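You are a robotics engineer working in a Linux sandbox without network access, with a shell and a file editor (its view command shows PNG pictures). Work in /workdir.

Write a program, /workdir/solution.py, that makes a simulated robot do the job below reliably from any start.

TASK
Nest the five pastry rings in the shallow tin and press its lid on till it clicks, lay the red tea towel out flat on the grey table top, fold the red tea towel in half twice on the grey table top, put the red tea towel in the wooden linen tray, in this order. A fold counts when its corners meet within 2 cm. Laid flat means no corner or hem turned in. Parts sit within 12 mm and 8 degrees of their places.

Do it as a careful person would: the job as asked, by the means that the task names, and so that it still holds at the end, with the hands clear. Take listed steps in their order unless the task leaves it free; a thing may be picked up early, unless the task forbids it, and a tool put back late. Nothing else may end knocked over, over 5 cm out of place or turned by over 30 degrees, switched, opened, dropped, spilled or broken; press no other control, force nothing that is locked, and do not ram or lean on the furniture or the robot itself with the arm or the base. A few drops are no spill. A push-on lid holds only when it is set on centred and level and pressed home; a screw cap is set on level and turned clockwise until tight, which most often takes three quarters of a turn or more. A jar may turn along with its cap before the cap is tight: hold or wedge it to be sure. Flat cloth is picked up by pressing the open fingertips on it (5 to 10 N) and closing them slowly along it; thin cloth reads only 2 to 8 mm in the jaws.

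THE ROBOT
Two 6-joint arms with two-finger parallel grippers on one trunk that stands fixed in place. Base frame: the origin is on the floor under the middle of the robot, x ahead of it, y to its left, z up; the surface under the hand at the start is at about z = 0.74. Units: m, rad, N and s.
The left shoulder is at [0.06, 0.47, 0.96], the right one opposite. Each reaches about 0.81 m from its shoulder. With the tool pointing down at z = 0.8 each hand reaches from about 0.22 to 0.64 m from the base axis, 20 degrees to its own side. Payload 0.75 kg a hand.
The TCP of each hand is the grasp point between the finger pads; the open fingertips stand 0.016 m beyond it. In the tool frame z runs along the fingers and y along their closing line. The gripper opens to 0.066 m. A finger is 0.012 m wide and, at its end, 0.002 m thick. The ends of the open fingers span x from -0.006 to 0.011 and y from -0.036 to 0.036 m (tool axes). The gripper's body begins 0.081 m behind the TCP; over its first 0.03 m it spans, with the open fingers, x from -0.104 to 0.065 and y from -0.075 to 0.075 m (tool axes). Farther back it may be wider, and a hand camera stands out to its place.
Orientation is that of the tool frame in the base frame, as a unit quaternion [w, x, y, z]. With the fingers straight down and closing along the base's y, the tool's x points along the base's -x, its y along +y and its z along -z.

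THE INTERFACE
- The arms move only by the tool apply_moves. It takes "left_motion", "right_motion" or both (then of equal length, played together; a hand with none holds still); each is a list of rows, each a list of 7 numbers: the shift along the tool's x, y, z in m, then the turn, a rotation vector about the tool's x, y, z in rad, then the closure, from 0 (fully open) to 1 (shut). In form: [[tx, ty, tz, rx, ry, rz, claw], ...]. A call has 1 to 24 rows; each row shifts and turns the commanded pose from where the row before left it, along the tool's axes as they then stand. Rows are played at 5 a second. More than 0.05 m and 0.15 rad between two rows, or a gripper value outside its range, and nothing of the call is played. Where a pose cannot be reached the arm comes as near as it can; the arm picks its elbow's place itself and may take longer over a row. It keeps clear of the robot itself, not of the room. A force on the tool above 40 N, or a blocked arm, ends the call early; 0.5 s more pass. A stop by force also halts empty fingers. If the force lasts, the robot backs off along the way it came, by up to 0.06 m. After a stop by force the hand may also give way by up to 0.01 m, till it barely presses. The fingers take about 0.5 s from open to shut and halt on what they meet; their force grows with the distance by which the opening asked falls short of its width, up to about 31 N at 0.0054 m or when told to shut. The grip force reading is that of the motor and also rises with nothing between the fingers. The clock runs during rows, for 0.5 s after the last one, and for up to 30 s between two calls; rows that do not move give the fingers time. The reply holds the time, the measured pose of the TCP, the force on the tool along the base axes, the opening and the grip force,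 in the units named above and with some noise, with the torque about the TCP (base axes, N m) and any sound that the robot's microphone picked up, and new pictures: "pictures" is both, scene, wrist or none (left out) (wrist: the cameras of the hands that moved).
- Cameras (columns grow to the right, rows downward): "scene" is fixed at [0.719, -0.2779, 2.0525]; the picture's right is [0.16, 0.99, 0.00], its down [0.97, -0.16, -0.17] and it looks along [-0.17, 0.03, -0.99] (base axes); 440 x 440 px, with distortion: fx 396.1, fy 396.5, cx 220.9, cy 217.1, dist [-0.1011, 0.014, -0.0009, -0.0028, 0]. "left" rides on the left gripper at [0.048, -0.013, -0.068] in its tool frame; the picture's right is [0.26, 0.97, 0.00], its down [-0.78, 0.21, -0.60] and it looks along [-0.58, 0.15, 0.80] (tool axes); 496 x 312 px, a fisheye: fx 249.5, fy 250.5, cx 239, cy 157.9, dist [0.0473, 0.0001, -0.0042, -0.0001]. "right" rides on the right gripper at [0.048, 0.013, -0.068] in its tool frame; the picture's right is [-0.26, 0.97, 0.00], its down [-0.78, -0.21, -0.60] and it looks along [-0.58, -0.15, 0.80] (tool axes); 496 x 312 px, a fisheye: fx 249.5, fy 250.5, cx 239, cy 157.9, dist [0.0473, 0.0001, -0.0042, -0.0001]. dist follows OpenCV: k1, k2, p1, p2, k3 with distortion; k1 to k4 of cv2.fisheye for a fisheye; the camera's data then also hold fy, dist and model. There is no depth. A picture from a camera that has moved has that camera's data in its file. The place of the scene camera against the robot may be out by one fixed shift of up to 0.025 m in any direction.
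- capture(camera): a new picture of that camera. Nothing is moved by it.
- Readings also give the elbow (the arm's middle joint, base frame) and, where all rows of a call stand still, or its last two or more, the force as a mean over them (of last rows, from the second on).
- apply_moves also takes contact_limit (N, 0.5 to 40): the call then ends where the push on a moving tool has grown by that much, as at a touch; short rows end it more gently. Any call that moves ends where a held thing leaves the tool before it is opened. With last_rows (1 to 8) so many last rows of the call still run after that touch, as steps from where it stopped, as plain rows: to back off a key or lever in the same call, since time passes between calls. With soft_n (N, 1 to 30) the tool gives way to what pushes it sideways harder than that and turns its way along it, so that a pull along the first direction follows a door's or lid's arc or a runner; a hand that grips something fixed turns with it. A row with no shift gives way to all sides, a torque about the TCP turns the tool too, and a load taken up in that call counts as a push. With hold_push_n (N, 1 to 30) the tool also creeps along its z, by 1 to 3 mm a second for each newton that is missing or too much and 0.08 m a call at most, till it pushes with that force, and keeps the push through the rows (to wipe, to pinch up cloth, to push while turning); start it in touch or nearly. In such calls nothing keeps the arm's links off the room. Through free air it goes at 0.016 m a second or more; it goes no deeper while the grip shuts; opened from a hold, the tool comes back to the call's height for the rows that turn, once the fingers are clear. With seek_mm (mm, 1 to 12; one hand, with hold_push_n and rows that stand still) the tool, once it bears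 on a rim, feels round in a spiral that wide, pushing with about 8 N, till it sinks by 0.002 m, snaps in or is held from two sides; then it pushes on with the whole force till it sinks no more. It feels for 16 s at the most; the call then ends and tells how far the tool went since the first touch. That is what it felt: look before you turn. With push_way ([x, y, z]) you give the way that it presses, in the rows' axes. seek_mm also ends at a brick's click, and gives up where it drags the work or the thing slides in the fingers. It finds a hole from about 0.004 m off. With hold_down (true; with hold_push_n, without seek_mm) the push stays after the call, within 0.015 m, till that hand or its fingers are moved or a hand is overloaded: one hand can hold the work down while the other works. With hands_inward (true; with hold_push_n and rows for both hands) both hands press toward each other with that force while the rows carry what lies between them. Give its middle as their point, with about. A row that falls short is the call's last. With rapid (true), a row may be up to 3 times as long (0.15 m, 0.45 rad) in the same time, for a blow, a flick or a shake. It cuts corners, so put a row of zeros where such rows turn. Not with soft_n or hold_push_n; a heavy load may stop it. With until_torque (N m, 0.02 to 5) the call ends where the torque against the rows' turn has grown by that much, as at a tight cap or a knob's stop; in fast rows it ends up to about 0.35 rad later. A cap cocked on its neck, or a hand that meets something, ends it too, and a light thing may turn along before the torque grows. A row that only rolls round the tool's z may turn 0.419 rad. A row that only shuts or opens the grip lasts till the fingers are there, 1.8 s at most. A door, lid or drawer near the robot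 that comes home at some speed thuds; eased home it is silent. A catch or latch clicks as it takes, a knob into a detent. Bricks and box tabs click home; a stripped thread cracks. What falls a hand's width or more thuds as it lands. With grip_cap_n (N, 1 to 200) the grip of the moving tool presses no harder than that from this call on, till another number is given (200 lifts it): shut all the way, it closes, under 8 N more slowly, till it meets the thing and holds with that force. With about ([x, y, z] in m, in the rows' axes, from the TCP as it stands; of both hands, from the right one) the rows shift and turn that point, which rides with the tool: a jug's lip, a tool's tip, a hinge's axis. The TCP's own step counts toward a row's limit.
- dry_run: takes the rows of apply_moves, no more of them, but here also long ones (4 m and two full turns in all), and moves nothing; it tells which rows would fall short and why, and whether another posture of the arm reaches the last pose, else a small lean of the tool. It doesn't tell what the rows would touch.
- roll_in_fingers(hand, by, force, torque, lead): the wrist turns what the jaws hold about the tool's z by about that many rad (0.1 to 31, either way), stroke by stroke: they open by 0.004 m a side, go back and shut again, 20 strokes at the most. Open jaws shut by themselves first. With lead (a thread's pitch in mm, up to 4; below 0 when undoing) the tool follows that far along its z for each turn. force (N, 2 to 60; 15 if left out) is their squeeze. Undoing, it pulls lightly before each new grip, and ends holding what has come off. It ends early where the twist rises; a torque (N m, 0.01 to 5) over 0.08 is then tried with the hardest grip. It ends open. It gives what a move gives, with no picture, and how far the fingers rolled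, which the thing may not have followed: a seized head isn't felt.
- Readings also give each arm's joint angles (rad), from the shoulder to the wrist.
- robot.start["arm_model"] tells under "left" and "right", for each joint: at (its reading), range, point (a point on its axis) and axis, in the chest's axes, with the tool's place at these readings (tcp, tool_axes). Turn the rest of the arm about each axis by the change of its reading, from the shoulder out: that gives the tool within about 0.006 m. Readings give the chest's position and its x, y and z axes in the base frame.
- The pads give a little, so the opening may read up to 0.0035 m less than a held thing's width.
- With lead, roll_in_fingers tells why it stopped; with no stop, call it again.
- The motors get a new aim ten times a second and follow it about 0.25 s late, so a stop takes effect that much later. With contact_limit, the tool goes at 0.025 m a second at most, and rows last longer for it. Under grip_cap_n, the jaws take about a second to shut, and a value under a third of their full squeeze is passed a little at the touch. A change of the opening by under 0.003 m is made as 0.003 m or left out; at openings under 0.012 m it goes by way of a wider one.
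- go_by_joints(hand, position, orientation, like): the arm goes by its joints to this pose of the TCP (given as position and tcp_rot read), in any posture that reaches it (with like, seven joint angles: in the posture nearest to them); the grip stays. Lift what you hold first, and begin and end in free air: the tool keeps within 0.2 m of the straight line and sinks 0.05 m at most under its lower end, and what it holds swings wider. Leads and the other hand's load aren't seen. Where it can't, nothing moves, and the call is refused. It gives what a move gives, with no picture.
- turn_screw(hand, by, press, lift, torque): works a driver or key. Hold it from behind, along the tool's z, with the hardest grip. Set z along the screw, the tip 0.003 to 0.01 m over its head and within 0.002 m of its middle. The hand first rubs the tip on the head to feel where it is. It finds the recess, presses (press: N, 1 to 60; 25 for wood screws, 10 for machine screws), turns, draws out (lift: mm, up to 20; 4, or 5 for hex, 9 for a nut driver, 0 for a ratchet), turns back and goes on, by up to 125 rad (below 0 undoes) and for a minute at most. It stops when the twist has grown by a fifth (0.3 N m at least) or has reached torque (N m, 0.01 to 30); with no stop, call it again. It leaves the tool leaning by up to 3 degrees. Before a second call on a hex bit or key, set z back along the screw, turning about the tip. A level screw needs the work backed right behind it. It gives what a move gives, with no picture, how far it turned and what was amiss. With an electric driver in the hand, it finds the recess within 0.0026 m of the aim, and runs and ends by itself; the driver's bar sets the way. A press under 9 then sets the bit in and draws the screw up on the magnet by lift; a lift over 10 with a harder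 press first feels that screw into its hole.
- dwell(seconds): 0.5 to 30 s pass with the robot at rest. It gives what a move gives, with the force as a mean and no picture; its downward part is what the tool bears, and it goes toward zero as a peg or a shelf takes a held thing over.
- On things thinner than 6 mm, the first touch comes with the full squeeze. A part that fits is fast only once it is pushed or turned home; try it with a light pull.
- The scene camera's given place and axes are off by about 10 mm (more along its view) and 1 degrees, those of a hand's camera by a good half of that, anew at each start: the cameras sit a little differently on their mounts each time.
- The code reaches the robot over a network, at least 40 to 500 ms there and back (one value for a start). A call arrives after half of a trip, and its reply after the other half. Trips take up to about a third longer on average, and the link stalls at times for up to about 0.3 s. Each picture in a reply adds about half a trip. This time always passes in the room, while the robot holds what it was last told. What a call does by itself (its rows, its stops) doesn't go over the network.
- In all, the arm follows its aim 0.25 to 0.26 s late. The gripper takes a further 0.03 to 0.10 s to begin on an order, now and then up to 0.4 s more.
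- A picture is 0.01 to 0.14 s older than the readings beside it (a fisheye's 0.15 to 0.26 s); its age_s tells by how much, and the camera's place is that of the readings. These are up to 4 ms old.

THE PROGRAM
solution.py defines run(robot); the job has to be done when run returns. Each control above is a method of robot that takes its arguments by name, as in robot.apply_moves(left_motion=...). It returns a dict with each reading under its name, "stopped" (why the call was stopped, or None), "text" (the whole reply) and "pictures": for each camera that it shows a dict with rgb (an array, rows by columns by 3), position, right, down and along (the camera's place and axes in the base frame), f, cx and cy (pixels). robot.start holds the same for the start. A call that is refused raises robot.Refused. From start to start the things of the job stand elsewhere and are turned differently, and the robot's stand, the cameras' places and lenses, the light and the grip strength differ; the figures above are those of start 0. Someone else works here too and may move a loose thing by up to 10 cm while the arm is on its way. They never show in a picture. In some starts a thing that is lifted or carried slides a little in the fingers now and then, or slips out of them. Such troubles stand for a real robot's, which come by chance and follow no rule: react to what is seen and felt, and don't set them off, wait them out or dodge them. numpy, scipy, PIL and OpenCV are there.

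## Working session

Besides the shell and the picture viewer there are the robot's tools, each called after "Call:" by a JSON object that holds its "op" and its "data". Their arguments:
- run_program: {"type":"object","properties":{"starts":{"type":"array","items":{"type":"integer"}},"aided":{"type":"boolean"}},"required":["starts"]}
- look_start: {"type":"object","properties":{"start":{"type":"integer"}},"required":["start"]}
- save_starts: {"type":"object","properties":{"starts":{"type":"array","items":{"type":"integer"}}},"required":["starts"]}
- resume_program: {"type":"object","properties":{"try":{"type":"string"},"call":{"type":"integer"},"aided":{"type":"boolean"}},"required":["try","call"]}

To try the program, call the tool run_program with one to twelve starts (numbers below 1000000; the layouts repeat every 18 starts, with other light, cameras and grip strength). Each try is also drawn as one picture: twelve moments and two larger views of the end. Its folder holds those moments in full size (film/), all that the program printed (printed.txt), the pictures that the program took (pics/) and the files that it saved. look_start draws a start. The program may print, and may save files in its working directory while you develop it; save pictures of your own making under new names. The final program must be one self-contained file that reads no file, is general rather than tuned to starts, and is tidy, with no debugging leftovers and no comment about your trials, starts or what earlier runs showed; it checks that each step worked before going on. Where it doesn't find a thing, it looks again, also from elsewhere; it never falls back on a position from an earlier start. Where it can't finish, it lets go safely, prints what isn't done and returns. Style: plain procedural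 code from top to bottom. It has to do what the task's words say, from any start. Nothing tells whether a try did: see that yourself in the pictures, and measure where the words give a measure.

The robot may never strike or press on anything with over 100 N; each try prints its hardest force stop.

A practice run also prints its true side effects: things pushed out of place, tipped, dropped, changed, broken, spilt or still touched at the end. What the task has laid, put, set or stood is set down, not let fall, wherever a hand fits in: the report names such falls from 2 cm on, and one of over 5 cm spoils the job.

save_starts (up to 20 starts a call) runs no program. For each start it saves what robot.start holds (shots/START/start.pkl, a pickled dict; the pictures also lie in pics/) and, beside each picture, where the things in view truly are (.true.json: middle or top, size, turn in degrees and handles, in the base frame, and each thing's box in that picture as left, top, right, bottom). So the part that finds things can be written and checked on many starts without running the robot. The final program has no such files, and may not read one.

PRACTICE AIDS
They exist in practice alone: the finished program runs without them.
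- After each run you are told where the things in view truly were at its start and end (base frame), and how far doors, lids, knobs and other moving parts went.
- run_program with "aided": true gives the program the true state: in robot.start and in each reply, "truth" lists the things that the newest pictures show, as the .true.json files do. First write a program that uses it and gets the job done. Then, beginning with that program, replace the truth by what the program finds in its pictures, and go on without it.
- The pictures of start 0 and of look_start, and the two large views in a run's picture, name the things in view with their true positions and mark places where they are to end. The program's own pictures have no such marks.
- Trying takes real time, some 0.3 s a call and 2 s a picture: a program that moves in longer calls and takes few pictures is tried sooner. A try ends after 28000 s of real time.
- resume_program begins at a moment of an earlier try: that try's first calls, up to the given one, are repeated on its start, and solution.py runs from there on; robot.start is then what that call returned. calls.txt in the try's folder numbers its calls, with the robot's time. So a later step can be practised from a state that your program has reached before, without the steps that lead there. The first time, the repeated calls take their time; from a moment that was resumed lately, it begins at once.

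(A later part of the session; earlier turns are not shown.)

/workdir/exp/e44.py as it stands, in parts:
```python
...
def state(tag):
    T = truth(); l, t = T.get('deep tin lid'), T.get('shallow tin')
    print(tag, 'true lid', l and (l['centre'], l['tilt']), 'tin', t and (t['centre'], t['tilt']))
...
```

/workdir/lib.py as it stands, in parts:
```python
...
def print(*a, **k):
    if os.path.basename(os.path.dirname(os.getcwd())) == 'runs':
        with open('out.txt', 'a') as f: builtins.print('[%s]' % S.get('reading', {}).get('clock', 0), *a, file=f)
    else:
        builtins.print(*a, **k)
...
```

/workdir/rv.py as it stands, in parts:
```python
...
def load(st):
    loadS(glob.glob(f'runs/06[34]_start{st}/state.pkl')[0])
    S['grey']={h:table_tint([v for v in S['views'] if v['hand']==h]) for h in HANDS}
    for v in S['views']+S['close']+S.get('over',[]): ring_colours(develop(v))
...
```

```bash
cd /workdir && cat src/70_cloth.py
```

```text
# ---------------------------------------------------------------- seeing the towel

TOWEL = np.array([0.51, 0.35])
CLOTH_TOP = TABLE + 0.003


def cloth_pixels(view, points, step):
    """For points of a level plane: whether this picture shows them, and whether it shows the towel there."""
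    uv = project(view, points)
    t, light = sample(view['tint'], uv), np.exp(sample(view['shade'], uv)[..., 1]) - 25
    redness = cv2.GaussianBlur(t[..., 0] + 0.6 * t[..., 1], (0, 0), 0.0008 / step)
    seen = sample(view['free'], uv) > 0.99
    red = cv2.morphologyEx(((redness > 0.33) & seen & (t[..., 1] > -0.45)).astype(np.uint8), cv2.MORPH_OPEN, disc(1))
    near = seen & (cv2.dilate(red, disc(int(0.022 / step))) > 0)
    grey = near & (np.abs(redness) < 0.04)
    table = np.percentile(light[grey], 60) if grey.any() else 0
    pale = near & (redness > 0.05) & (t[..., 1] > -0.17) & (light > 1.06 * table)
    cloth = cv2.morphologyEx(((red > 0) | pale).astype(np.uint8), cv2.MORPH_CLOSE, disc(int(0.004 / step)))
    cloth = cv2.morphologyEx(ndimage.binary_fill_holes(cloth).astype(np.uint8), cv2.MORPH_OPEN, disc(int(0.002 / step)))
    dark = cv2.dilate(((light < 0.45 * table) & (cloth == 0)).astype(np.uint8), disc(2))
    return seen & (dark == 0), cloth


def chart(views, low, high, z=CLOTH_TOP, step=0.001):
    """A map of a level plane: 1 on the towel, 0 off it and 0.5 where no picture tells."""
    points = plane(low, high, z, step)
    total, weights = 0.5e-9, 1e-9
    for view in views:
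        seen, cloth = cloth_pixels(view, points, step)
        ray = view['place'] - points
        weight = seen * (ray[..., 2] / norm(ray) ** 3) ** 2
        total, weights = total + weight * cloth, weights + weight
    return dict(points=points, step=step, cloth=(total / weights).astype(np.float32))


def on_chart(plan, points):
    return sample(plan['cloth'], ((points[..., :2] - plan['points'][0, 0, :2]) / plan['step'])[..., ::-1], 0.5)


def find_corner(plan, guess, inward, radius=0.04):
    """The towel's corner near this place that opens about this way: its tip, its middle heading and a score."""
    plan = dict(plan, cloth=cv2.GaussianBlur(plan['cloth'], (0, 0), 0.0015 / plan['step']))
    along = np.arange(0.004, 0.05, 0.003)[:, None]

    def score(tip, first, last):
        total = 0
        for way, side in ((first, 90), (last, -90)):
            hem = tip[..., None, :] + along * level(way)
            for offset in (0.003, 0.012, -0.003, -0.012):
                total = total + np.sign(offset) * on_chart(plan, hem + offset * level(way + side)).mean(-1) / 4
        return total

    tips = plane(guess - radius, guess + radius, plan['points'][0, 0, 2], 0.003).reshape(-1, 3)
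    ways = inward + np.arange(-48, 49, 8)
    scores = np.array([score(tips, way - 45, way + 45) for way in ways])
    i, j = np.unravel_index(scores.argmax(), scores.shape)
    start = np.r_[1000 * tips[j, :2], ways[i] - 45, ways[i] + 45]
    fit = minimize(lambda x: 2e-4 * (x[3] - x[2] - 90) ** 2 - score(at_height(x / 1000, 0), x[2], x[3]), start,
                   method='Nelder-Mead', options=dict(initial_simplex=np.r_[[start], start + 3 * np.eye(4)], xatol=0.1))
    corner = at_height(fit.x / 1000, tips[0, 2]), fit.x[2:].mean(), -fit.fun
    keep_chart(plan, [corner])
    return corner


def towel_outline(plan):
    """The points of the largest patch of towel on a map."""
    labels, count = ndimage.label(plan['cloth'] > 0.6)
    sizes = np.bincount(labels.ravel())[1:]
    if not count or sizes.max() * plan['step'] ** 2 < 0.01:
        raise Trouble('the towel was not found')
    return plan['points'][labels == 1 + sizes.argmax()]


def outermost(points, way):
    return points[np.argmax(points @ level(way))]


def find_back(views):
    """How far ahead the table top is clear: up to the first shadow and edge that run across it."""
    points = plane((0.66, -0.32), (0.86, 0.04), TABLE, 0.002)
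    shade = mosaic(views, points, lambda view: view['shade'][..., 2])
    edges = np.median(np.abs(shade[4:] - shade[:-4]) * (shade[4:] * shade[:-4] > 0), axis=1)
    return points[2 + np.argmax(np.r_[edges[:-1] > 0.045, True]), 0, 0] + 0.018


# ---------------------------------------------------------------- handling cloth

PAD = np.array([PAD_X, 0.0, TIP])       # the middle between the fingertips, in the tool's axes
REST = {'left': (np.array([0.30, 0.24, 0.97]), hand_axes(-40)), 'right': (np.array([0.30, -0.40, 0.97]), hand_axes(20))}


def tips(h):
    p, R = tool(h)
    return p + R @ PAD


def posed(point, R):
    """The tool pose with the fingertips at this point."""
    return point - R @ PAD, R


def leaning(point, yaw, toward, degrees):
    """The tool pose with the fingertips at this point, swung toward a heading."""
    return posed(point, rot(np.radians(degrees) * np.cross(level(toward), UP)) @ hand_axes(yaw))


def reaching(h, point, yaw):
    """The tool pose with the fingertips at this point and this heading, leaning no more than the reach needs."""
    outward, best = level(heading(point - shoulder(h))), (-np.inf, None)
    near = norm((point - shoulder(h))[:2]) < 0.6 and point[0] < 0.3
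    for tilt in np.radians(np.arange(0, 112, 2)):
        z = np.sin(tilt) * (level(180) if near and point[2] < 0.9 else outward) - np.cos(tilt) * UP
        y = unit(np.cross(level(yaw), z))
        R = np.array([np.cross(y, z), y, z]).T
        best = max(best, (slack(h, point - R @ PAD, R), (point - R @ PAD, R)), key=lambda choice: choice[0])
        if best[0] > 0.1:
            break
    return best[1]


def rest_hand(h):
    fly(h, REST[h], 0.9, claw=0)


def overhead_pose(h, point, distance, yaw):
    """A pose from which the hand's camera sees a point as nearly from straight above as the arm allows."""
    choices = []
    for turn in (0, -20, 20, -40, 40):
        for tilt in range(-25, 41, 5):
            R = hand_axes(yaw + turn, tilt)
            choices.append((abs(turn) / 40 + (tilt + 25) / 20, (viewing(h, point, R, distance), R), []))
    return handiest(h, choices)


def look_from(poses):
    reply = fly_both(poses, 0.83, claw=0, rest=2, pictures='wrist')
    return {h: look(h, reply) for h in poses}


def corner_in(view, guess, inward, z=CLOTH_TOP):
    S['charted'] = view
    return find_corner(chart([view], guess - 0.11, guess + 0.11, z), guess, inward)


def see_corners(guesses):
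    """Each hand looks closely at a corner, given as (place, heading inward, heading of the hand)."""
    views = look_from({h: overhead_pose(h, place + 0.02 * level(inward), 0.19, yaw)
                       for h, (place, inward, yaw) in guesses.items()})
    S.setdefault('pics', []).extend(views.values())
    return {h: corner_in(views[h], place, inward, place[2]) for h, (place, inward, _) in guesses.items()}


def bear_down(poses, force):
    """Lower the aims below these poses until each tool bears so many newtons more than in free air.
    The soft joints would let the fingertips slide away from the shoulder, so the aims also come in."""
    aims, lowering = {h: p.copy() for h, (p, R) in poses.items()}, list(poses)
    for _ in range(10):
        travel({h: [(aims[h], poses[h][1])] for h in lowering}, speed=0.07)
        for h in list(lowering):
            missing = min(force + 3.5 - S['reading'][h + '_contact_force'][2], 8)
            outward = at_height(aims[h] - shoulder(h), 0)
            if missing < 1.5 or h in S['adrift']:
                lowering.remove(h)
            else:
                astray = at_height(tips(h) - poses[h][0] - poses[h][1] @ PAD, 0)
                aims[h] = aims[h] - 0.6 * astray - missing * (0.0006 * unit(outward) + (0.0002 + 0.003 * outward @ outward) * UP)
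        if not lowering:
            break
    return aims


def slide(strokes, force=5):
    """Press the shut fingertips on the cloth and draw it along the table, each hand from a start to an end."""
    ways = {h: [reaching(h, start + t * (end - start), 0) for t in (0.0, 0.5, 1.0)] for h, (start, end) in strokes.items()}
    fly_both({h: (way[0][0] + 0.03 * UP, way[0][1]) for h, way in ways.items()}, 0.81, claw=1)
    aims = bear_down({h: way[0] for h, way in ways.items()}, force)
    travel({h: [(p + aims[h] - way[0][0], R) for p, R in way[1:]] for h, way in ways.items()}, speed=0.08)
    travel({h: [(tool(h)[0] + 0.04 * UP, tool(h)[1])] for h in ways})


def work_jaws(hands, widths):
    """Take the fingers through these openings, one a row. The hands stir a little so that no row waits."""
    stirs = [0.001 * (k % 2) * UP for k in range(len(widths))][::-1]
    play({h: [(S['command'][h][0] + stir, S['command'][h][1]) for stir in stirs] for h in hands},
         {h: [claw_for(w) for w in widths] for h in hands})


def squeeze(hands):
    """Fingers that halt early on cloth are opened a little and shut again until they hold it firmly."""
    for _ in range(3):
        weak = [h for h in hands if S['reading'][h + '_grip_force'] < 14]
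        if not weak:
            break
        work_jaws(weak, [max(0.0035, *(gap(h) + 0.0005 for h in weak))] * 2)
        work_jaws(weak, [0.0] * 2)


def has_cloth(h):
    return 0.0008 < gap(h) < 0.012


def pinching_pose(h, point, inward, side):
    """The fingertips round this point, closing along a heading; the hand leans along the ridge if it has to."""
    choices = []
    for tilt in range(-40, 46, 5):
        p, R = posed(point, hand_axes(inward + side, tilt))
        choices.append((abs(tilt) / 20, (p, R), [p - 0.012 * UP, p - [0.012, 0, 0]]))
    return handiest(h, choices)


def fingertips(h, inward):
    """The ends of the outer and the inner finger."""
    across = tool(h)[1][:, 1] * np.sign(tool(h)[1][:, 1] @ inward) * (gap(h) / 2 + 0.001)
    return tips(h) - across, tips(h) + across


def rocked(pose, inward, angle):
    """A pose turned about its fingertips; a positive angle lowers the outer finger."""
    R = rot(angle * np.cross(inward, UP)) @ pose[1]
    return pose[0] + (pose[1] - R) @ PAD, R


def set_fingers(poses, inward, width, force):
    """Press the open fingertips down so that both bear. Returns by how much the inner one stands higher."""
    def rock(angles):
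        play({h: [rocked(S['command'][h], inward[h], angle)] for h, angle in angles.items()})
        return {h: np.array(fingertips(h, inward[h]))[:, 2] for h in poses}

    fly_both({h: (p + 0.045 * UP, R) for h, (p, R) in poses.items()}, 0.81, claw=claw_for(width))
    settle_both({h: (p + 0.025 * UP, R) for h, (p, R) in poses.items()})
    bear_down(poses, force)
    on_outer = rock({h: 0.06 for h in poses})
    heights = rock({h: -0.12 for h in poses})
    steps = {h: heights[h][1] - on_outer[h][0] for h in poses}
    for _ in range(4):
        misses = {h: (steps[h] + 0.0002 + heights[h][0] - heights[h][1]) / (width + 0.002) for h in poses}
        if max(np.abs(list(misses.values()))) < 0.005:
            break
        heights = rock(misses)
    print('steps', {h: round(1000 * v, 1) for h, v in steps.items()}, 'off', [((tips(h) - p - R @ PAD) * 1000).round(1) for h, (p, R) in poses.items()])
    return steps


def pinch(poses, inward, width=0.044):
    """Press the open fingertips on the cloth, shut them along it and lift a little."""
    set_fingers(poses, inward, width, 8)
    work_jaws(poses, [*np.linspace(width, 0.012, 9)[1:], 0.0, 0.0, 0.0])
    squeeze(poses)
    travel({h: [(at_height(p, tool(h)[0][2] + 0.02), R)] for h, (p, R) in poses.items()}, speed=0.08)
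    print('pinched', [(h, gap(h), S['reading'][h + '_grip_force']) for h in poses])


def scrape(poses, inward, width):
    """Pinch up all layers at an edge: the inner finger pins them, the outer one pushes their hems along the table."""
    steps = set_fingers(poses, inward, width, 7)
    pins = {h: fingertips(h, inward[h])[1] for h in poses}
    start, lead = dict(S['command']), {h: 0.003 * inward[h] for h in poses}
    widths = np.linspace(width, 0.012, 11)
    for first in (1, 6):
        paths = {}
        for h in poses:
            step = np.clip(steps[h], 0.0, 0.005)
            paths[h] = [rocked((start[h][0] + lead[h] + inward[h] * (width - w) / 2, start[h][1]), inward[h],
                               step / (max(w, 0.016) + 0.002) - step / (width + 0.002)) for w in widths[first:first + 5]]
            paths[h].append((paths[h][-1][0] - 0.001 * UP, paths[h][-1][1]))
        if play(paths, {h: [claw_for(w) for w in widths[first - 1:first + 5]] for h in poses})['stopped']:
            break
        for h in poses:
            lead[h] = lead[h] + 0.7 * ((pins[h] - fingertips(h, inward[h])[1]) @ inward[h]) * inward[h]
    work_jaws(poses, [0.0, 0.0])
    squeeze(poses)
    S['adrift'].clear()
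    print('pin moved', {h: round(float((tips(h) - pins[h]) @ inward[h] * 1000), 1) for h in poses})
    travel({h: [posed(tips(h) + 0.025 * UP, R)] for h, (p, R) in poses.items()}, speed=0.08)
    print('scraped', [(h, gap(h), S['reading'][h + '_grip_force']) for h in poses])


def scrape_corners(found, sides):
    """Pinch up these corners across their diagonals. Returns where the fingers hold them, from their tips."""
    width = 0.054
    scrape({h: pinching_pose(h, at_height(tip, CLOTH_TOP) + (width / 2 - 0.004) * level(way), way, sides[h])
            for h, (tip, way, _) in found.items()}, {h: level(way) for h, (_, way, _) in found.items()}, width)
    return {h: at_height(tips(h) - tip, 0) for h, (tip, _, _) in found.items()}


def turn_on_table(middle, goal, turn, radius):
    """Two fingertips press the folded towel and turn it (degrees) while its middle slides to a goal."""
    ways = {h: [] for h in HANDS}
    for t in np.linspace(0, 1, 13):
        share = min(1.0, 1.2 * t)
        place = middle + t ** 2 * (goal - middle) + np.sin(np.pi * share) * np.array([0.01, -0.02, 0])
        across = 105 + (share - 0.5) * turn
        for h in HANDS:
            point = at_height(place, CLOTH_TOP) + SIDE[h] * (radius + min(0.002, 0.01 * t)) * level(across)
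            ways[h].append(reaching(h, point, across - 100 + 20 * SIDE[h]))
    fly_both({h: (way[0][0] + 0.04 * UP, way[0][1]) for h, way in ways.items()}, 0.81, claw=1)
    aims = bear_down({h: way[0] for h, way in ways.items()}, 5)
    travel({h: [(p + aims[h] - way[0][0], R) for p, R in way[1:]] for h, way in ways.items()}, speed=0.08)
    travel({h: [(tool(h)[0] + 0.04 * UP, tool(h)[1])] for h in HANDS})


def holding_poses(marks, half):
    """Poses of both hands that hold an edge, for marks (x, y, z and the heading across the edge) of its middle."""
    poses = {h: [reaching(h, np.array(middle) + half * level(ahead + 90 * SIDE[h]), ahead + S['facing'][h])
                 for *middle, ahead in marks] for h in HANDS}
    return poses


def carry(marks, half, **options):
    """Take the edge that both hands hold through these marks, the hands ending twice half apart."""
    across = tips('left') - tips('right')
    marks = np.array([[*(tips('left') + tips('right')) / 2, heading(across) - 90], *marks])
    dense = np.concatenate([np.linspace(a, b, int(max(norm(b[:3] - a[:3]) / 0.04, abs(b[3] - a[3]) / 15)) + 2)[1:]
                            for a, b in zip(marks, marks[1:])])
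    reply = travel(holding_poses(dense, half), **{'speed': 0.2, **options})
    if not all(has_cloth(h) for h in HANDS):
        raise Trouble('the towel slipped out of the fingers')
    return reply


def sweep(marks, half):
    """Take the held edge through these marks quickly, one a row."""
    paths = {}
    for h, poses in holding_poses(marks, half).items():
        q = [read_joints(h)] + [joints_for(h, *pose) for pose in poses]
        paths[h] = [forward(h, b + friction_lead(h, b, (b - a) / 0.01)) for a, b in zip(q, q[1:])]
    play(paths, rapid=True)


def release(hands=HANDS):
    jaws({h: 0.05 for h in hands}, rows=3)
    travel({h: [(tool(h)[0] + 0.08 * UP, tool(h)[1])] for h in hands}, speed=0.12)
```

```bash
cd /workdir && cat src/80_towel.py
```

```text
# ---------------------------------------------------------------- spreading, folding and putting away the towel

HALF_GRIP = 0.148           # half the distance of the hands that hold a short edge by its corners
TAIL = np.array([0.025, 0.027])     # how far within its place a pinched corner is let go, along and across


def table_views(places, distance=0.33):
    return [look_from({'right': overhead_pose('right', at_height(place, TABLE), distance, yaw)})['right']
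            for *place, yaw in places]


def find_tray():
    for shift in (0.0, 0.06):
        views = table_views([(0.42, -0.58, 0), (0.52 - shift, -0.42 - shift, 10), (0.33 + shift, -0.36 - shift, 10)])
        tray = find_slab(TRAY, views, (0.1, -0.9), (0.8, -0.05))
        if tray:
            print('tray', tray[:2])
            return tray
    raise Trouble('the linen tray was not found')


def draw_tray(tray, distance):
    """Draw the tray so far to the left (or, below 0, to the right) with the fingertips inside its leading wall."""
    middle, yaw, _ = tray
    way = level(yaw + 90) * np.sign(level(yaw + 90)[1] * distance)
    start = at_height(middle + (TRAY[1] / 2 - 0.025) * way, TABLE + 0.017)
    end = start + 0.017 * way + [0, distance, 0]
    first, last = (reaching('right', point, 0) for point in (start, end))
    fly('right', first, 0.84, claw=1)
    travel({'right': [reaching('right', start + 0.017 * way, 0), last]}, speed=0.06)
    travel({'right': [(last[0] - 0.008 * way, last[1]), (last[0] - 0.008 * way + 0.07 * UP, last[1])]}, speed=0.1)


def clear_lane():
    """Choose where the towel is to lie, beside the board, and draw the tray out of the way."""
    left = min(*slab_corners(S['board'])[:, 1], S['things']['tin'][0][1] - 0.036, 0.11)
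    S['lane'] = left - 0.018 - TOWEL[1] / 2
    S['tray home'] = tray = find_tray()
    for _ in range(3):
        overlap = slab_corners(tray)[:, 1].max() - (S['lane'] - TOWEL[1] / 2 - 0.02)
        print('lane', S['lane'], 'overlap', overlap)
        if overlap < 0:
            return
        draw_tray(tray, -overlap - 0.012)
        tray = find_tray()
    raise Trouble('the tray would not move aside')


def survey_lane():
    y = S['lane']
    views = table_views([(0.32, y + 0.08, 10), (0.62, y + 0.1, 30), (0.64, y - 0.1, 10), (0.36, y - 0.08, 0)], 0.3)
    S['charted'] = views
    return views, chart(views, (0.16, y - 0.3), (0.84, y + 0.26), step=0.002)


def pinch_corners(corners):
    """Pinch up the two near corners of the towel, each across its diagonal."""
    S['facing'] = {'left': 45, 'right': -45}
    for _ in range(6):
        found = see_corners({h: (corners[h], -45 * SIDE[h], 0) for h in HANDS if not has_cloth(h)})
        print('corners', {h: (tip[:2], round(way), round(score, 2)) for h, (tip, way, score) in found.items()})
        corners.update({h: tip for h, (tip, _, _) in found.items()})
        too_near = {h: tip + 0.05 * level(way) for h, (tip, way, _) in found.items() if tip[0] < 0.218}
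        if too_near:
            slide({h: (start, start + [0.24 - corners[h][0], 0, 0]) for h, start in too_near.items()})
            continue
        pinch({h: pinching_pose(h, tip + 0.029 * level(way), way, 90 * SIDE[h]) for h, (tip, way, _) in found.items()},
              {h: level(way) for h, (_, way, _) in found.items()})
        if all(has_cloth(h) for h in HANDS):
            return
    raise Trouble('a corner of the towel could not be pinched up')


def draw_out_corners(corners):
    """Draw the two near corners of the crumpled towel apart so that they lie flat."""
    for h in ('right', 'left'):
        tip, inward, _ = see_corners({h: (corners[h], -45 * SIDE[h], 0)})[h]
        corners[h] = np.array([0.226, S['lane'] + 0.155 * SIDE[h], CLOTH_TOP])
        slide({h: (tip + 0.022 * level(inward), corners[h] + 0.022 * level(inward))})
        if h == 'right':
            move(h, *overhead_pose(h, corners[h], 0.19, 0))


def swing_out(near):
    """Swing the hanging towel away from the robot, and draw it back until it lies flat with its near edge here."""
    y, far = S['lane'], near + 0.40
    while slack('left', *reaching('left', np.array([far, y + HALF_GRIP, TABLE + 0.51]), 45)) < 0.03:
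        far -= 0.005
    carry([(0.32, y, TABLE + 0.15, 0), (far - 0.27, y, TABLE + 0.51, 0)], HALF_GRIP, rest=8)
    stroke = [(0.18, 0.51), (0.09, 0.51), (0.005, 0.51), (0.0, 0.51), (0.005, 0.48), (0.025, 0.41), (0.065, 0.34), (0.115, 0.28)]
    sweep([(far - back, y, TABLE + z, 0) for back, z in stroke], HALF_GRIP)
    towel_truth('swung far %.3f' % far)
    carry([(near + 0.13, y, TABLE + 0.13, 0), (near + 0.045, y, TABLE + 0.05, 0), (near + 0.03, y, TABLE + 0.03, 0),
           (near + 0.04, y, TABLE + 0.02, 0)], HALF_GRIP, speed=0.12)
    release()


def smooth_near_corners(near):
    """Stroke the near corners outward to take out what the pinch has left."""
    found = see_corners({h: (np.array([near, S['lane'] + 0.165 * SIDE[h], CLOTH_TOP]), -45 * SIDE[h], 0) for h in HANDS})
    spare = np.clip(TOWEL[1] - norm(found['left'][0] - found['right'][0]), 0, 0.04)
    towel_truth('spare %.3f' % spare)
    if spare > 0.008:
        starts = {h: tip + 0.025 * level(way) for h, (tip, way, _) in found.items()}
        slide({h: (start, start + [0, (spare / 2 + 0.006) * SIDE[h], 0]) for h, start in starts.items()}, force=4)


def measure_flat(plan):
    """The four corners of the towel, from the near left one round, and whether it lies flat between them."""
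    outline = towel_outline(plan)
    found = [find_corner(plan, outermost(outline, way + 180), way, 0.03) for way in (-45, 45, 135, -135)]
    corners = np.array([tip for tip, _, _ in found])
    sides = norm(corners - np.roll(corners, -1, axis=0))
    filled = [on_chart(plan, tip + np.array([[0.007], [0.012]]) * level(way)).min() for tip, way, _ in found]
    area = len(outline) * plan['step'] ** 2 / TOWEL.prod()
    print('flat?', corners[:, :2].round(3).tolist(), 'sides', sides.round(3), 'filled', np.round(filled, 2), 'area %.2f' % area, 'scores', np.round([f[2] for f in found], 2))
    return corners, bool(np.all(sides > TOWEL[[1, 0, 1, 0]] - 0.025) and min(filled) > 0.4 and area > 0.94)


def spread_towel():
    """Lay the towel out flat. Returns its corners."""
    views, plan = survey_lane()
    near = np.clip(find_back(views) - TOWEL[0] - 0.035, 0.225, 0.25)
    for _ in range(3):
        outline = towel_outline(plan)
        corners = {h: outermost(outline, 135 * SIDE[h]) for h in HANDS}
        if norm(corners['left'] - corners['right']) < 0.28:
            draw_out_corners(corners)
        pinch_corners(corners)
        swing_out(near)
        smooth_near_corners(near)
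        rest_hand('left')
        _, plan = survey_lane()
        towel_truth('flat near %.3f' % near)
        corners, flat = measure_flat(plan)
        if flat:
            return corners
    raise Trouble('the towel would not lie flat')


def lay_on_corners(targets):
    """Set the pinched corners down on these corners, and let go."""
    goals = {h: reaching(h, at_height(tip, TABLE + 0.027) + [TAIL[0], -TAIL[1] * SIDE[h], 0], S['facing'][h])
             for h, tip in targets.items()}
    travel({h: [(p + [0.008, 0, 0.025], R), (p, R)] for h, (p, R) in goals.items()}, speed=0.08, rest=1)
    pairs('over')
    release()


def first_fold(corners):
    """Hang the towel by its near corners, lay its lower half out away from the robot and bring the upper half back."""
    pinch_corners({'left': corners[0], 'right': corners[1]})
    x, y = 0.26, S['lane']
    carry([(0.36, y, TABLE + 0.2, 0), (0.36, y, TABLE + 0.5, 0), (x + 0.01, y, TABLE + 0.5, 0), (x, y, TABLE + 0.49, 0)],
          HALF_GRIP, rest=10)
    pairs('hang')
    stroke = [(0.02, 0.486), (0.05, 0.47), (0.08, 0.445), (0.12, 0.408), (0.16, 0.366), (0.2, 0.325), (0.24, 0.285),
              (0.27, 0.255), (0.285, 0.245), (0.29, 0.24)]
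    sweep([(x + ahead, y, TABLE + z, 0) for ahead, z in stroke], HALF_GRIP)
    reply = carry([(x + 0.22, y, TABLE + 0.21, 0), (x + 0.15, y, TABLE + 0.15, 0), (x + 0.09, y, TABLE + 0.1, 0)],
                  HALF_GRIP, speed=0.15, rest=2, pictures='wrist')
    below = {h: corner_in(look(h, reply), np.array([x + 0.02, y + 0.175 * SIDE[h], CLOTH_TOP]), -45 * SIDE[h]) for h in HANDS}
    pairs('near'); print('below', below)
    lay_on_corners({h: tip for h, (tip, _, _) in below.items()})
    return {h: tip for h, (tip, _, _) in below.items()}


def second_fold(below):
    """Hang the doubled towel by its left edge, turn it to face the robot and fold it in the same way."""
    width = 0.052
    found = see_corners({'left': (below['left'] + [0.245, 0, 0.005], -135, -45), 'right': (below['left'], -45, 45)})
    print('corners 2', found)
    clear = {'left': 0.008, 'right': 0.005}
    S['facing'] = {'left': 45, 'right': 135}
    scrape({h: pinching_pose(h, at_height(tip, CLOTH_TOP) + (width / 2 - clear[h]) * level(way), way, 90) for h, (tip, way, _) in found.items()},
           {h: level(way) for h, (_, way, _) in found.items()}, width)
    pairs('scraped')
    half = norm((tips('left') - tips('right'))[:2]) / 2 + 0.003
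    middle, x, y = (tips('left') + tips('right')) / 2, 0.27, S['lane']
    print('half', half)
    carry([(middle[0], middle[1] - 0.04, TABLE + 0.15, -90), (middle[0], middle[1] - 0.08, TABLE + 0.41, -85),
           (0.33, y, TABLE + 0.41, 0), (x, y, TABLE + 0.38, 0), (x, y, TABLE + 0.35, 0)], half, rest=14)
    pairs('hang')
    stroke = [(0.02, 0.34), (0.05, 0.325), (0.08, 0.30), (0.12, 0.262), (0.16, 0.22), (0.2, 0.18), (0.24, 0.14),
              (0.265, 0.118), (0.275, 0.11)]
    sweep([(x + ahead, y, TABLE + z, 0) for ahead, z in stroke], half)
    pairs('half laid')
    reply = carry([(x + 0.19, y, TABLE + 0.13, 0), (x + 0.11, y, TABLE + 0.09, 0)], half, speed=0.15, rest=2, pictures='wrist')
    views = {h: look(h, reply) for h in HANDS}; S['pics'] += views.values()
    below = {h: corner_in(views[h], np.array([x + 0.035, y + 0.125 * SIDE[h], CLOTH_TOP]), -45 * SIDE[h], CLOTH_TOP + 0.002) for h in HANDS}
    pairs('near'); print('below', below)
    TAIL[:] = 0.03, 0.03
    lay_on_corners({h: tip for h, (tip, _, _) in below.items()})
    return {h: tip for h, (tip, _, _) in below.items()}
```

```bash
cd /workdir && for s in 40 43 47; do echo == $s; cat runs/090_start$s/out.txt | cut -c1-230; done; head -5 runs/090_start43/calls.txt; for s in 40 43 47; do grep -nE " (101\.4|95\.0|94\.9|158\.0|157\.3|163\.6)" runs/090_start$s/calls.txt | cut -c1-120; done; cat pv.py pm.py
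```

```text
== 40
[13.9] tray (array([ 0.466, -0.456,  0.775]), np.float64(7.5))
[59.9] corners 1 {'left': ([0.2634, 0.0272, 0.743], -63, 0.96), 'right': ([0.2618, -0.2868, 0.743], 53, 0.96)}
[59.9] before 1 A-D [-298, 79, 0] B-C [-319, -82, -14] C [579, -209, 755] D [561, -54, 741] top 0.796 open 0.4 spread 393
[76.9] steps {'left': np.float64(1.0), 'right': np.float64(0.8)} off [array([ 0.2,  0.7, -5.6]), array([ 1.8, -0.8, -4.9])]
[85.2] pin moved {'left': -4.6, 'right': -5.3}
[87.2] scraped [('left', 0.0023, 33.1), ('right', 0.0023, 33.1)]
[87.2] scraped 1 A-D [-280, 41, 23] B-C [-287, -42, 16] C [579, -209, 755] D [561, -54, 741] top 0.796 open 0.38 spread 357
[87.2] depth {'left': np.float64(0.043857863069761485), 'right': np.float64(0.05030883846579011)} tails [-5. -2.  3.] [-0. -4.  4.]
[95.1] hang A-D [-15, -8, 480] B-C [-42, 51, 473] C [296, -334, 754] D [258, 11, 741] top 1.24 open 0.12 spread 578
[101.4] near A-D [76, 9, 99] B-C [80, 67, 104] C [268, -347, 741] D [268, 1, 741] top 0.859 open 0.52 spread 378
[101.4] MARK near 1 101.4
[101.4] near A-D [76, 9, 99] B-C [80, 67, 104] C [268, -347, 741] D [268, 1, 741] top 0.859 open 0.52 spread 378
[104.6] hover A-D [33, -32, 50] B-C [44, 28, 57] C [266, -348, 741] D [269, 1, 741] top 0.812 open 0.49 spread 349
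[107.0] over A-D [23, -28, 20] B-C [36, 27, 32] C [266, -348, 741] D [269, 1, 741] top 0.787 open 0.49 spread 349
[107.0] tips from corners [ 28. -25.  18.] [38. 32. 28.]
[111.2] FOLD1 A-D [-13, -8, 4] B-C [20, 9, 5] C [266, -348, 741] D [269, 1, 741] top 0.76 open 0.49 spread 349
[111.2] MARK fold 1 111.2
[126.3] turned A-D [10, -18, 3] B-C [-11, 19, 6] C [573, -192, 741] D [228, -240, 741] top 0.759 open 0.5 spread 348
[126.3] MARK turned 126.3
[131.3] corners 2 {'left': ([0.527, 0.0543, 0.751], -129, 0.94), 'right': ([0.5753, -0.1852, 0.743], 150, 0.96)}
[147.1] steps {'left': np.float64(1.7), 'right': np.float64(0.9)} off [array([ 1.4,  0.5, -5.7]), array([ 0.6, -1. , -6. ])]
[152.3] pin moved {'left': -2.5, 'right': -9.3}
[154.5] scraped [('left', 0.0023, 32.8), ('right', 0.0027, 33.0)]
[154.5] scraped 2 A-D [11, -19, 1] B-C [6, 11, 2] C [535, -171, 770] D [237, -236, 741] top 0.799 open 0.47 spread 315
[154.5] depth {'left': np.float64(0.04385639643240911), 'right': np.float64(0.04191284721085618)} tails [0. 1. 5.] [ -6. -10.   3.]
[158.0] drawn out A-D [12, -17, 2] B-C [7, 11, 1] C [554, -165, 908] D [336, -224, 741] top 0.935 open 0.36 spread 289
[158.0] MARK drawn out 158.0
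[158.0] before flip A-D [12, -17, 2] B-C [7, 11, 1] C [554, -165, 908] D [337, -224, 741] top 0.935 open 0.36 spread 289
[158.0] left slack [0.39, 0.51, 0.46, 0.39, 0.34]
[158.0] right slack [0.7, 0.26, 0.18, 0.25, 0.34]
[163.0] over A-D [14, -17, 1] B-C [-13, 7, 0] C [367, -197, 769] D [345, -222, 741] top 0.789 open 0.26 spread 56
[163.0] STACK over A,B,C from D [[14, -17, 1], [9, 32, 28], [22, 25, 28]] tips [18, 28, 26] spread 56
[163.0] MARK over 2 163.0
[165.1] open A-D [14, -16, 1] B-C [-51, 34, -4] C [392, -214, 768] D [345, -222, 741] top 0.778 open 0.27 spread 65
[165.1] STACK open A,B,C from D [[14, -16, 1], [-4, 42, 23], [47, 8, 27]] tips [17, 28, 25] spread 65
[168.3] FOLD2 A-D [14, -16, 1] B-C [-66, 21, 12] C [397, -217, 753] D [345, -222, 741] top 0.778 open 0.27 spread 70
[168.3] STACK FOLD2 A,B,C from D [[14, -16, 1], [-14, 26, 24], [52, 5, 12]] tips [2, 0, 95] spread 70
[168.3] MARK fold 2 168.3
[177.5] DONE
[177.5] saved state at call 77 clock 177.5
== 43
[12.8] tray (array([ 0.433, -0.471,  0.775]), np.float64(10.5))
[56.1] corners 1 {'left': ([0.2858, -0.0161, 0.743], -58, 0.89), 'right': ([0.311, -0.2697, 0.743], 63, 0.75)}
[56.1] before 1 A-D [-276, 34, 0] B-C [-276, -62, -14] C [579, -209, 755] D [561, -54, 741] top 0.796 open 0.32 spread 350
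[71.9] steps {'left': np.float64(1.8), 'right': np.float64(1.5)} off [array([ 1.2, -1. ,  0. ]), array([ 0.2, -0.4,  0.1])]
[78.8] pin moved {'left': -2.7, 'right': -5.8}
[80.7] scraped [('left', 0.0019, 32.8), ('right', 0.0023, 32.8)]
[80.7] scraped 1 A-D [-253, -10, 52] B-C [-254, -23, 16] C [579, -209, 755] D [561, -54, 741] top 0.796 open 0.3 spread 310
[80.7] depth {'left': np.float64(0.04944712348488131), 'right': np.float64(0.046960586612861795)} tails [-3. -5. 25.] [-7. -5. -1.]
[88.5] hang A-D [-28, -7, 505] B-C [-43, 38, 473] C [296, -339, 752] D [281, 7, 743] top 1.248 open 0.1 spread 602
[95.0] near A-D [68, -24, 122] B-C [50, 43, 101] C [292, -341, 741] D [279, 10, 744] top 0.866 open 0.51 spread 354
[95.0] MARK near 1 95.0
[95.0] near A-D [68, -24, 122] B-C [50, 43, 101] C [292, -341, 741] D [279, 10, 744] top 0.866 open 0.51 spread 354
[98.4] hover A-D [42, -35, 75] B-C [31, 31, 53] C [292, -341, 741] D [279, 10, 744] top 0.819 open 0.51 spread 351
[101.0] over A-D [33, -36, 50] B-C [23, 31, 28] C [292, -341, 741] D [279, 10, 744] top 0.794 open 0.51 spread 351
[101.0] tips from corners [ 35. -31.  25.] [32. 34. 30.]
[105.0] FOLD1 A-D [-12, -5, -2] B-C [5, 7, 4] C [292, -341, 741] D [278, 10, 744] top 0.76 open 0.52 spread 351
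[105.0] MARK fold 1 105.0
[120.3] turned A-D [6, -11, -2] B-C [-9, 1, 3] C [577, -193, 741] D [229, -246, 744] top 0.759 open 0.51 spread 352
[120.3] MARK turned 120.3
[125.7] corners 2 {'left': ([0.5542, 0.0489, 0.751], -132, 0.87), 'right': ([0.5858, -0.1857, 0.743], 153, 0.88)}
[143.3] steps {'left': np.float64(1.4), 'right': np.float64(1.4)} off [array([ 0.2, -1. ,  4.4]), array([ 0.3, -0.3,  2.7])]
[151.3] pin moved {'left': -5.4, 'right': -3.3}
[153.6] scraped [('left', 0.0027, 32.7), ('right', 0.0027, 33.2)]
[153.6] scraped 2 A-D [5, -11, -2] B-C [-4, -8, 6] C [542, -165, 766] D [233, -244, 744] top 0.793 open 0.48 spread 320
[153.6] depth {'left': np.float64(0.04800110600132786), 'right': np.float64(0.04746133302706333)} tails [ -7. -11.   1.] [-3. -3. -5.]
[157.3] drawn out A-D [7, -10, -1] B-C [-5, -6, 6] C [562, -166, 884] D [356, -239, 744] top 0.933 open 0.35 spread 260
[157.3] MARK drawn out 157.3
[157.3] before flip A-D [7, -10, -1] B-C [-5, -6, 6] C [562, -166, 884] D [356, -239, 744] top 0.933 open 0.35 spread 260
[157.3] left slack [0.3, 0.41, 0.44, 0.36, 0.31]
[157.3] right slack [0.67, 0.22, 0.13, 0.21, 0.3]
[162.4] over A-D [7, -10, -2] B-C [2, -8, 4] C [373, -209, 762] D [355, -239, 744] top 0.79 open 0.25 spread 46
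[162.4] STACK over A,B,C from D [[7, -10, -2], [20, 22, 22], [18, 30, 18]] tips [28, 31, 21] spread 46
[162.4] MARK over 2 162.4
[165.2] open A-D [7, -10, -1] B-C [-2, -1, 1] C [373, -219, 775] D [355, -239, 743] top 0.786 open 0.25 spread 46
[165.2] STACK open A,B,C from D [[7, -10, -1], [16, 19, 33], [18, 20, 32]] tips [27, 29, 21] spread 46
[168.4] FOLD2 A-D [7, -10, 0] B-C [-3, 0, 2] C [356, -224, 762] D [353, -236, 741] top 0.786 open 0.25 spread 33
[168.4] STACK FOLD2 A,B,C from D [[7, -10, 0], [0, 12, 23], [3, 12, 21]] tips [13, -2, 91] spread 33
[168.4] MARK fold 2 168.4
[178.2] DONE
[178.2] saved state at call 77 clock 178.2
== 47
[11.8] tray (array([ 0.445, -0.48 ,  0.775]), np.float64(1.5))
[56.3] corners 1 {'left': ([0.2551, 0.0116, 0.743], -58, 0.96), 'right': ([0.2626, -0.3003, 0.743], 53, 0.97)}
[56.3] before 1 A-D [-311, 67, 0] B-C [-324, -90, -12] C [582, -210, 753] D [561, -54, 741] top 0.796 open 0.42 spread 400
[70.3] steps {'left': np.float64(0.7), 'right': np.float64(1.2)} off [array([ 1.7,  0.6, -3.4]), array([-1.6, -1.8, -2. ])]
[78.6] pin moved {'left': -5.5, 'right': -5.9}
[80.6] scraped [('left', 0.011, 31.6), ('right', 0.002, 33.4)]
[80.6] scraped 1 A-D [-301, 24, 37] B-C [-295, -55, 16] C [582, -210, 753] D [561, -54, 741] top 0.796 open 0.4 spread 370
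[80.6] depth {'left': np.float64(0.048600373952439345), 'right': np.float64(0.04520179337864451)} tails [-20.  -0.  11.] [-5.  1. -1.]
[88.4] hang A-D [-22, -17, 489] B-C [-49, 35, 475] C [298, -327, 750] D [261, 13, 745] top 1.249 open 0.1 spread 585
[94.9] near A-D [44, -24, 110] B-C [79, 38, 100] C [266, -329, 741] D [287, 16, 741] top 0.865 open 0.51 spread 346
[94.9] MARK near 1 94.9
[94.9] near A-D [44, -24, 110] B-C [79, 38, 100] C [266, -329, 741] D [287, 16, 741] top 0.865 open 0.51 spread 346
[98.0] hover A-D [21, -33, 61] B-C [36, 28, 53] C [266, -329, 741] D [287, 16, 741] top 0.816 open 0.5 spread 346
[100.5] over A-D [12, -35, 40] B-C [29, 26, 29] C [266, -329, 741] D [287, 16, 741] top 0.794 open 0.5 spread 346
[100.5] tips from corners [ 33. -32.  30.] [34. 26. 30.]
[109.1] FOLD1 A-D [-14, -9, 12] B-C [11, 10, 2] C [264, -329, 741] D [286, 15, 741] top 0.767 open 0.51 spread 345
[109.1] MARK fold 1 109.1
[125.7] turned A-D [8, 3, 2] B-C [-11, 8, 2] C [571, -185, 741] D [226, -255, 741] top 0.76 open 0.51 spread 352
[125.7] MARK turned 125.7
[130.9] corners 2 {'left': ([0.5425, 0.051, 0.751], -131, 0.95), 'right': ([0.5766, -0.1871, 0.743], 146, 0.95)}
[148.6] steps {'left': np.float64(1.7), 'right': np.float64(2.5)} off [array([ 1.1, -2. , -1.1]), array([-1.8,  2.6, -2.3])]
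[157.4] pin moved {'left': -5.2, 'right': -3.3}
[159.8] scraped [('left', 0.0025, 33.0), ('right', 0.0025, 32.7)]
[159.8] scraped 2 A-D [8, 3, 2] B-C [-3, -4, 14] C [531, -155, 774] D [231, -248, 741] top 0.795 open 0.48 spread 316
[159.8] depth {'left': np.float64(0.04628072524111653), 'right': np.float64(0.04923779468000125)} tails [-9. -1. 19.] [-6.  3.  5.]
[163.6] drawn out A-D [7, 3, 2] B-C [-9, -7, 11] C [546, -157, 910] D [332, -238, 741] top 0.936 open 0.37 spread 284
[163.6] MARK drawn out 163.6
[163.6] before flip A-D [7, 3, 2] B-C [-9, -7, 11] C [546, -157, 910] D [332, -238, 741] top 0.936 open 0.37 spread 284
[163.6] left slack [0.32, 0.45, 0.5, 0.43, 0.38]
[163.6] right slack [0.58, 0.18, 0.11, 0.22, 0.18]
[168.7] over A-D [8, 2, 2] B-C [-2, -11, 10] C [349, -206, 769] D [323, -241, 741] top 0.781 open 0.26 spread 52
[168.7] STACK over A,B,C from D [[8, 2, 2], [24, 24, 38], [26, 35, 28]] tips [37, 33, 24] spread 52
[168.7] MARK over 2 168.7
[170.8] open A-D [8, 2, 2] B-C [-2, -9, -4] C [344, -202, 773] D [323, -241, 741] top 0.781 open 0.27 spread 55
[170.8] STACK open A,B,C from D [[8, 2, 2], [19, 30, 28], [21, 39, 32]] tips [36, 34, 24] spread 55
[173.9] FOLD2 A-D [7, 3, 2] B-C [-4, -5, -8] C [338, -216, 765] D [323, -242, 741] top 0.768 open 0.27 spread 38
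[173.9] STACK FOLD2 A,B,C from D [[7, 3, 2], [11, 21, 16], [15, 26, 24]] tips [18, 1, 90] spread 38
[173.9] MARK fold 2 173.9
[183.6] DONE
[183.6] saved state at call 79 clock 183.6
1 4.2 s apply_moves
2 7.6 s apply_moves
3 10.2 s apply_moves
4 12.8 s apply_moves
5 17.2 s apply_moves
49:49 101.4 s apply_moves
88:88 158.0 s apply_moves
46:46 95.0 s apply_moves
88:88 157.3 s apply_moves
47:47 94.9 s apply_moves
48:48 95.0 s capture
90:90 163.6 s apply_moves
import sys,glob
from viz import *
d=glob.glob('runs/%s*'%sys.argv[1])[0]
loadS(d+'/state.pkl'); cols=int(sys.argv[2]); sc=float(sys.argv[3])
P=S['pics']; idx=[int(a) for a in sys.argv[4:]] or range(len(P))
grid([text(cv2.resize(P[i]['rgb'][:,:,::-1],None,fx=sc,fy=sc,interpolation=cv2.INTER_CUBIC),'%d %s'%(i,P[i]['hand'])) for i in idx],cols)
import sys,glob,pickle
from viz import *
cols=int(sys.argv[1]); sc=float(sys.argv[2]); idx=[int(a) for a in sys.argv[3].split(',')]; ims=[]
for r in sys.argv[4:]:
  for d in sorted(glob.glob('runs/%s*'%r)):
    P=pickle.load(open(d+'/state.pkl','rb'))['pics']
    for i in idx:
        im=P[i]['rgb'][:312,:,::-1] if -len(P)<=i<len(P) else np.zeros((312,496,3),np.uint8)
        ims.append(text(cv2.resize(im,None,fx=sc,fy=sc,interpolation=cv2.INTER_AREA),'%s %d'%(d[5:].replace('_start','/'),i)))
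grid(ims,cols)
```

```bash
cd /workdir && python3 pm.py 4 0.8 -7,-6,-3,-2 090_start43 090_start47 && python3 -c "
import pickle
for s in (43,47):
    S=pickle.load(open('runs/090_start%d/state.pkl'%s,'rb')); print([(p['hand'],p.get('clock')) for p in S['pics']])
"
```

```text
[('right', None), ('left', None), ('left', None), ('right', None), ('left', 95.0), ('right', 95.0), ('left', 98.4), ('right', 98.4), ('left', None), ('right', None), ('left', 153.6), ('right', 153.6), ('left', 162.4), ('right', 162.4), ('left', 165.2), ('right', 165.2), ('right', None)]
[('right', None), ('left', None), ('left', None), ('right', None), ('left', 94.9), ('right', 94.9), ('left', 98.0), ('right', 98.0), ('left', None), ('right', None), ('left', 159.8), ('right', 159.8), ('left', 168.7), ('right', 168.7), ('left', 170.8), ('right', 170.8), ('right', None)]
```

```bash
cd /workdir && python3 pm.py 3 1.0 -5,-4,-1 090_start43 090_start47 090_start40
```

```text
(no output)
```

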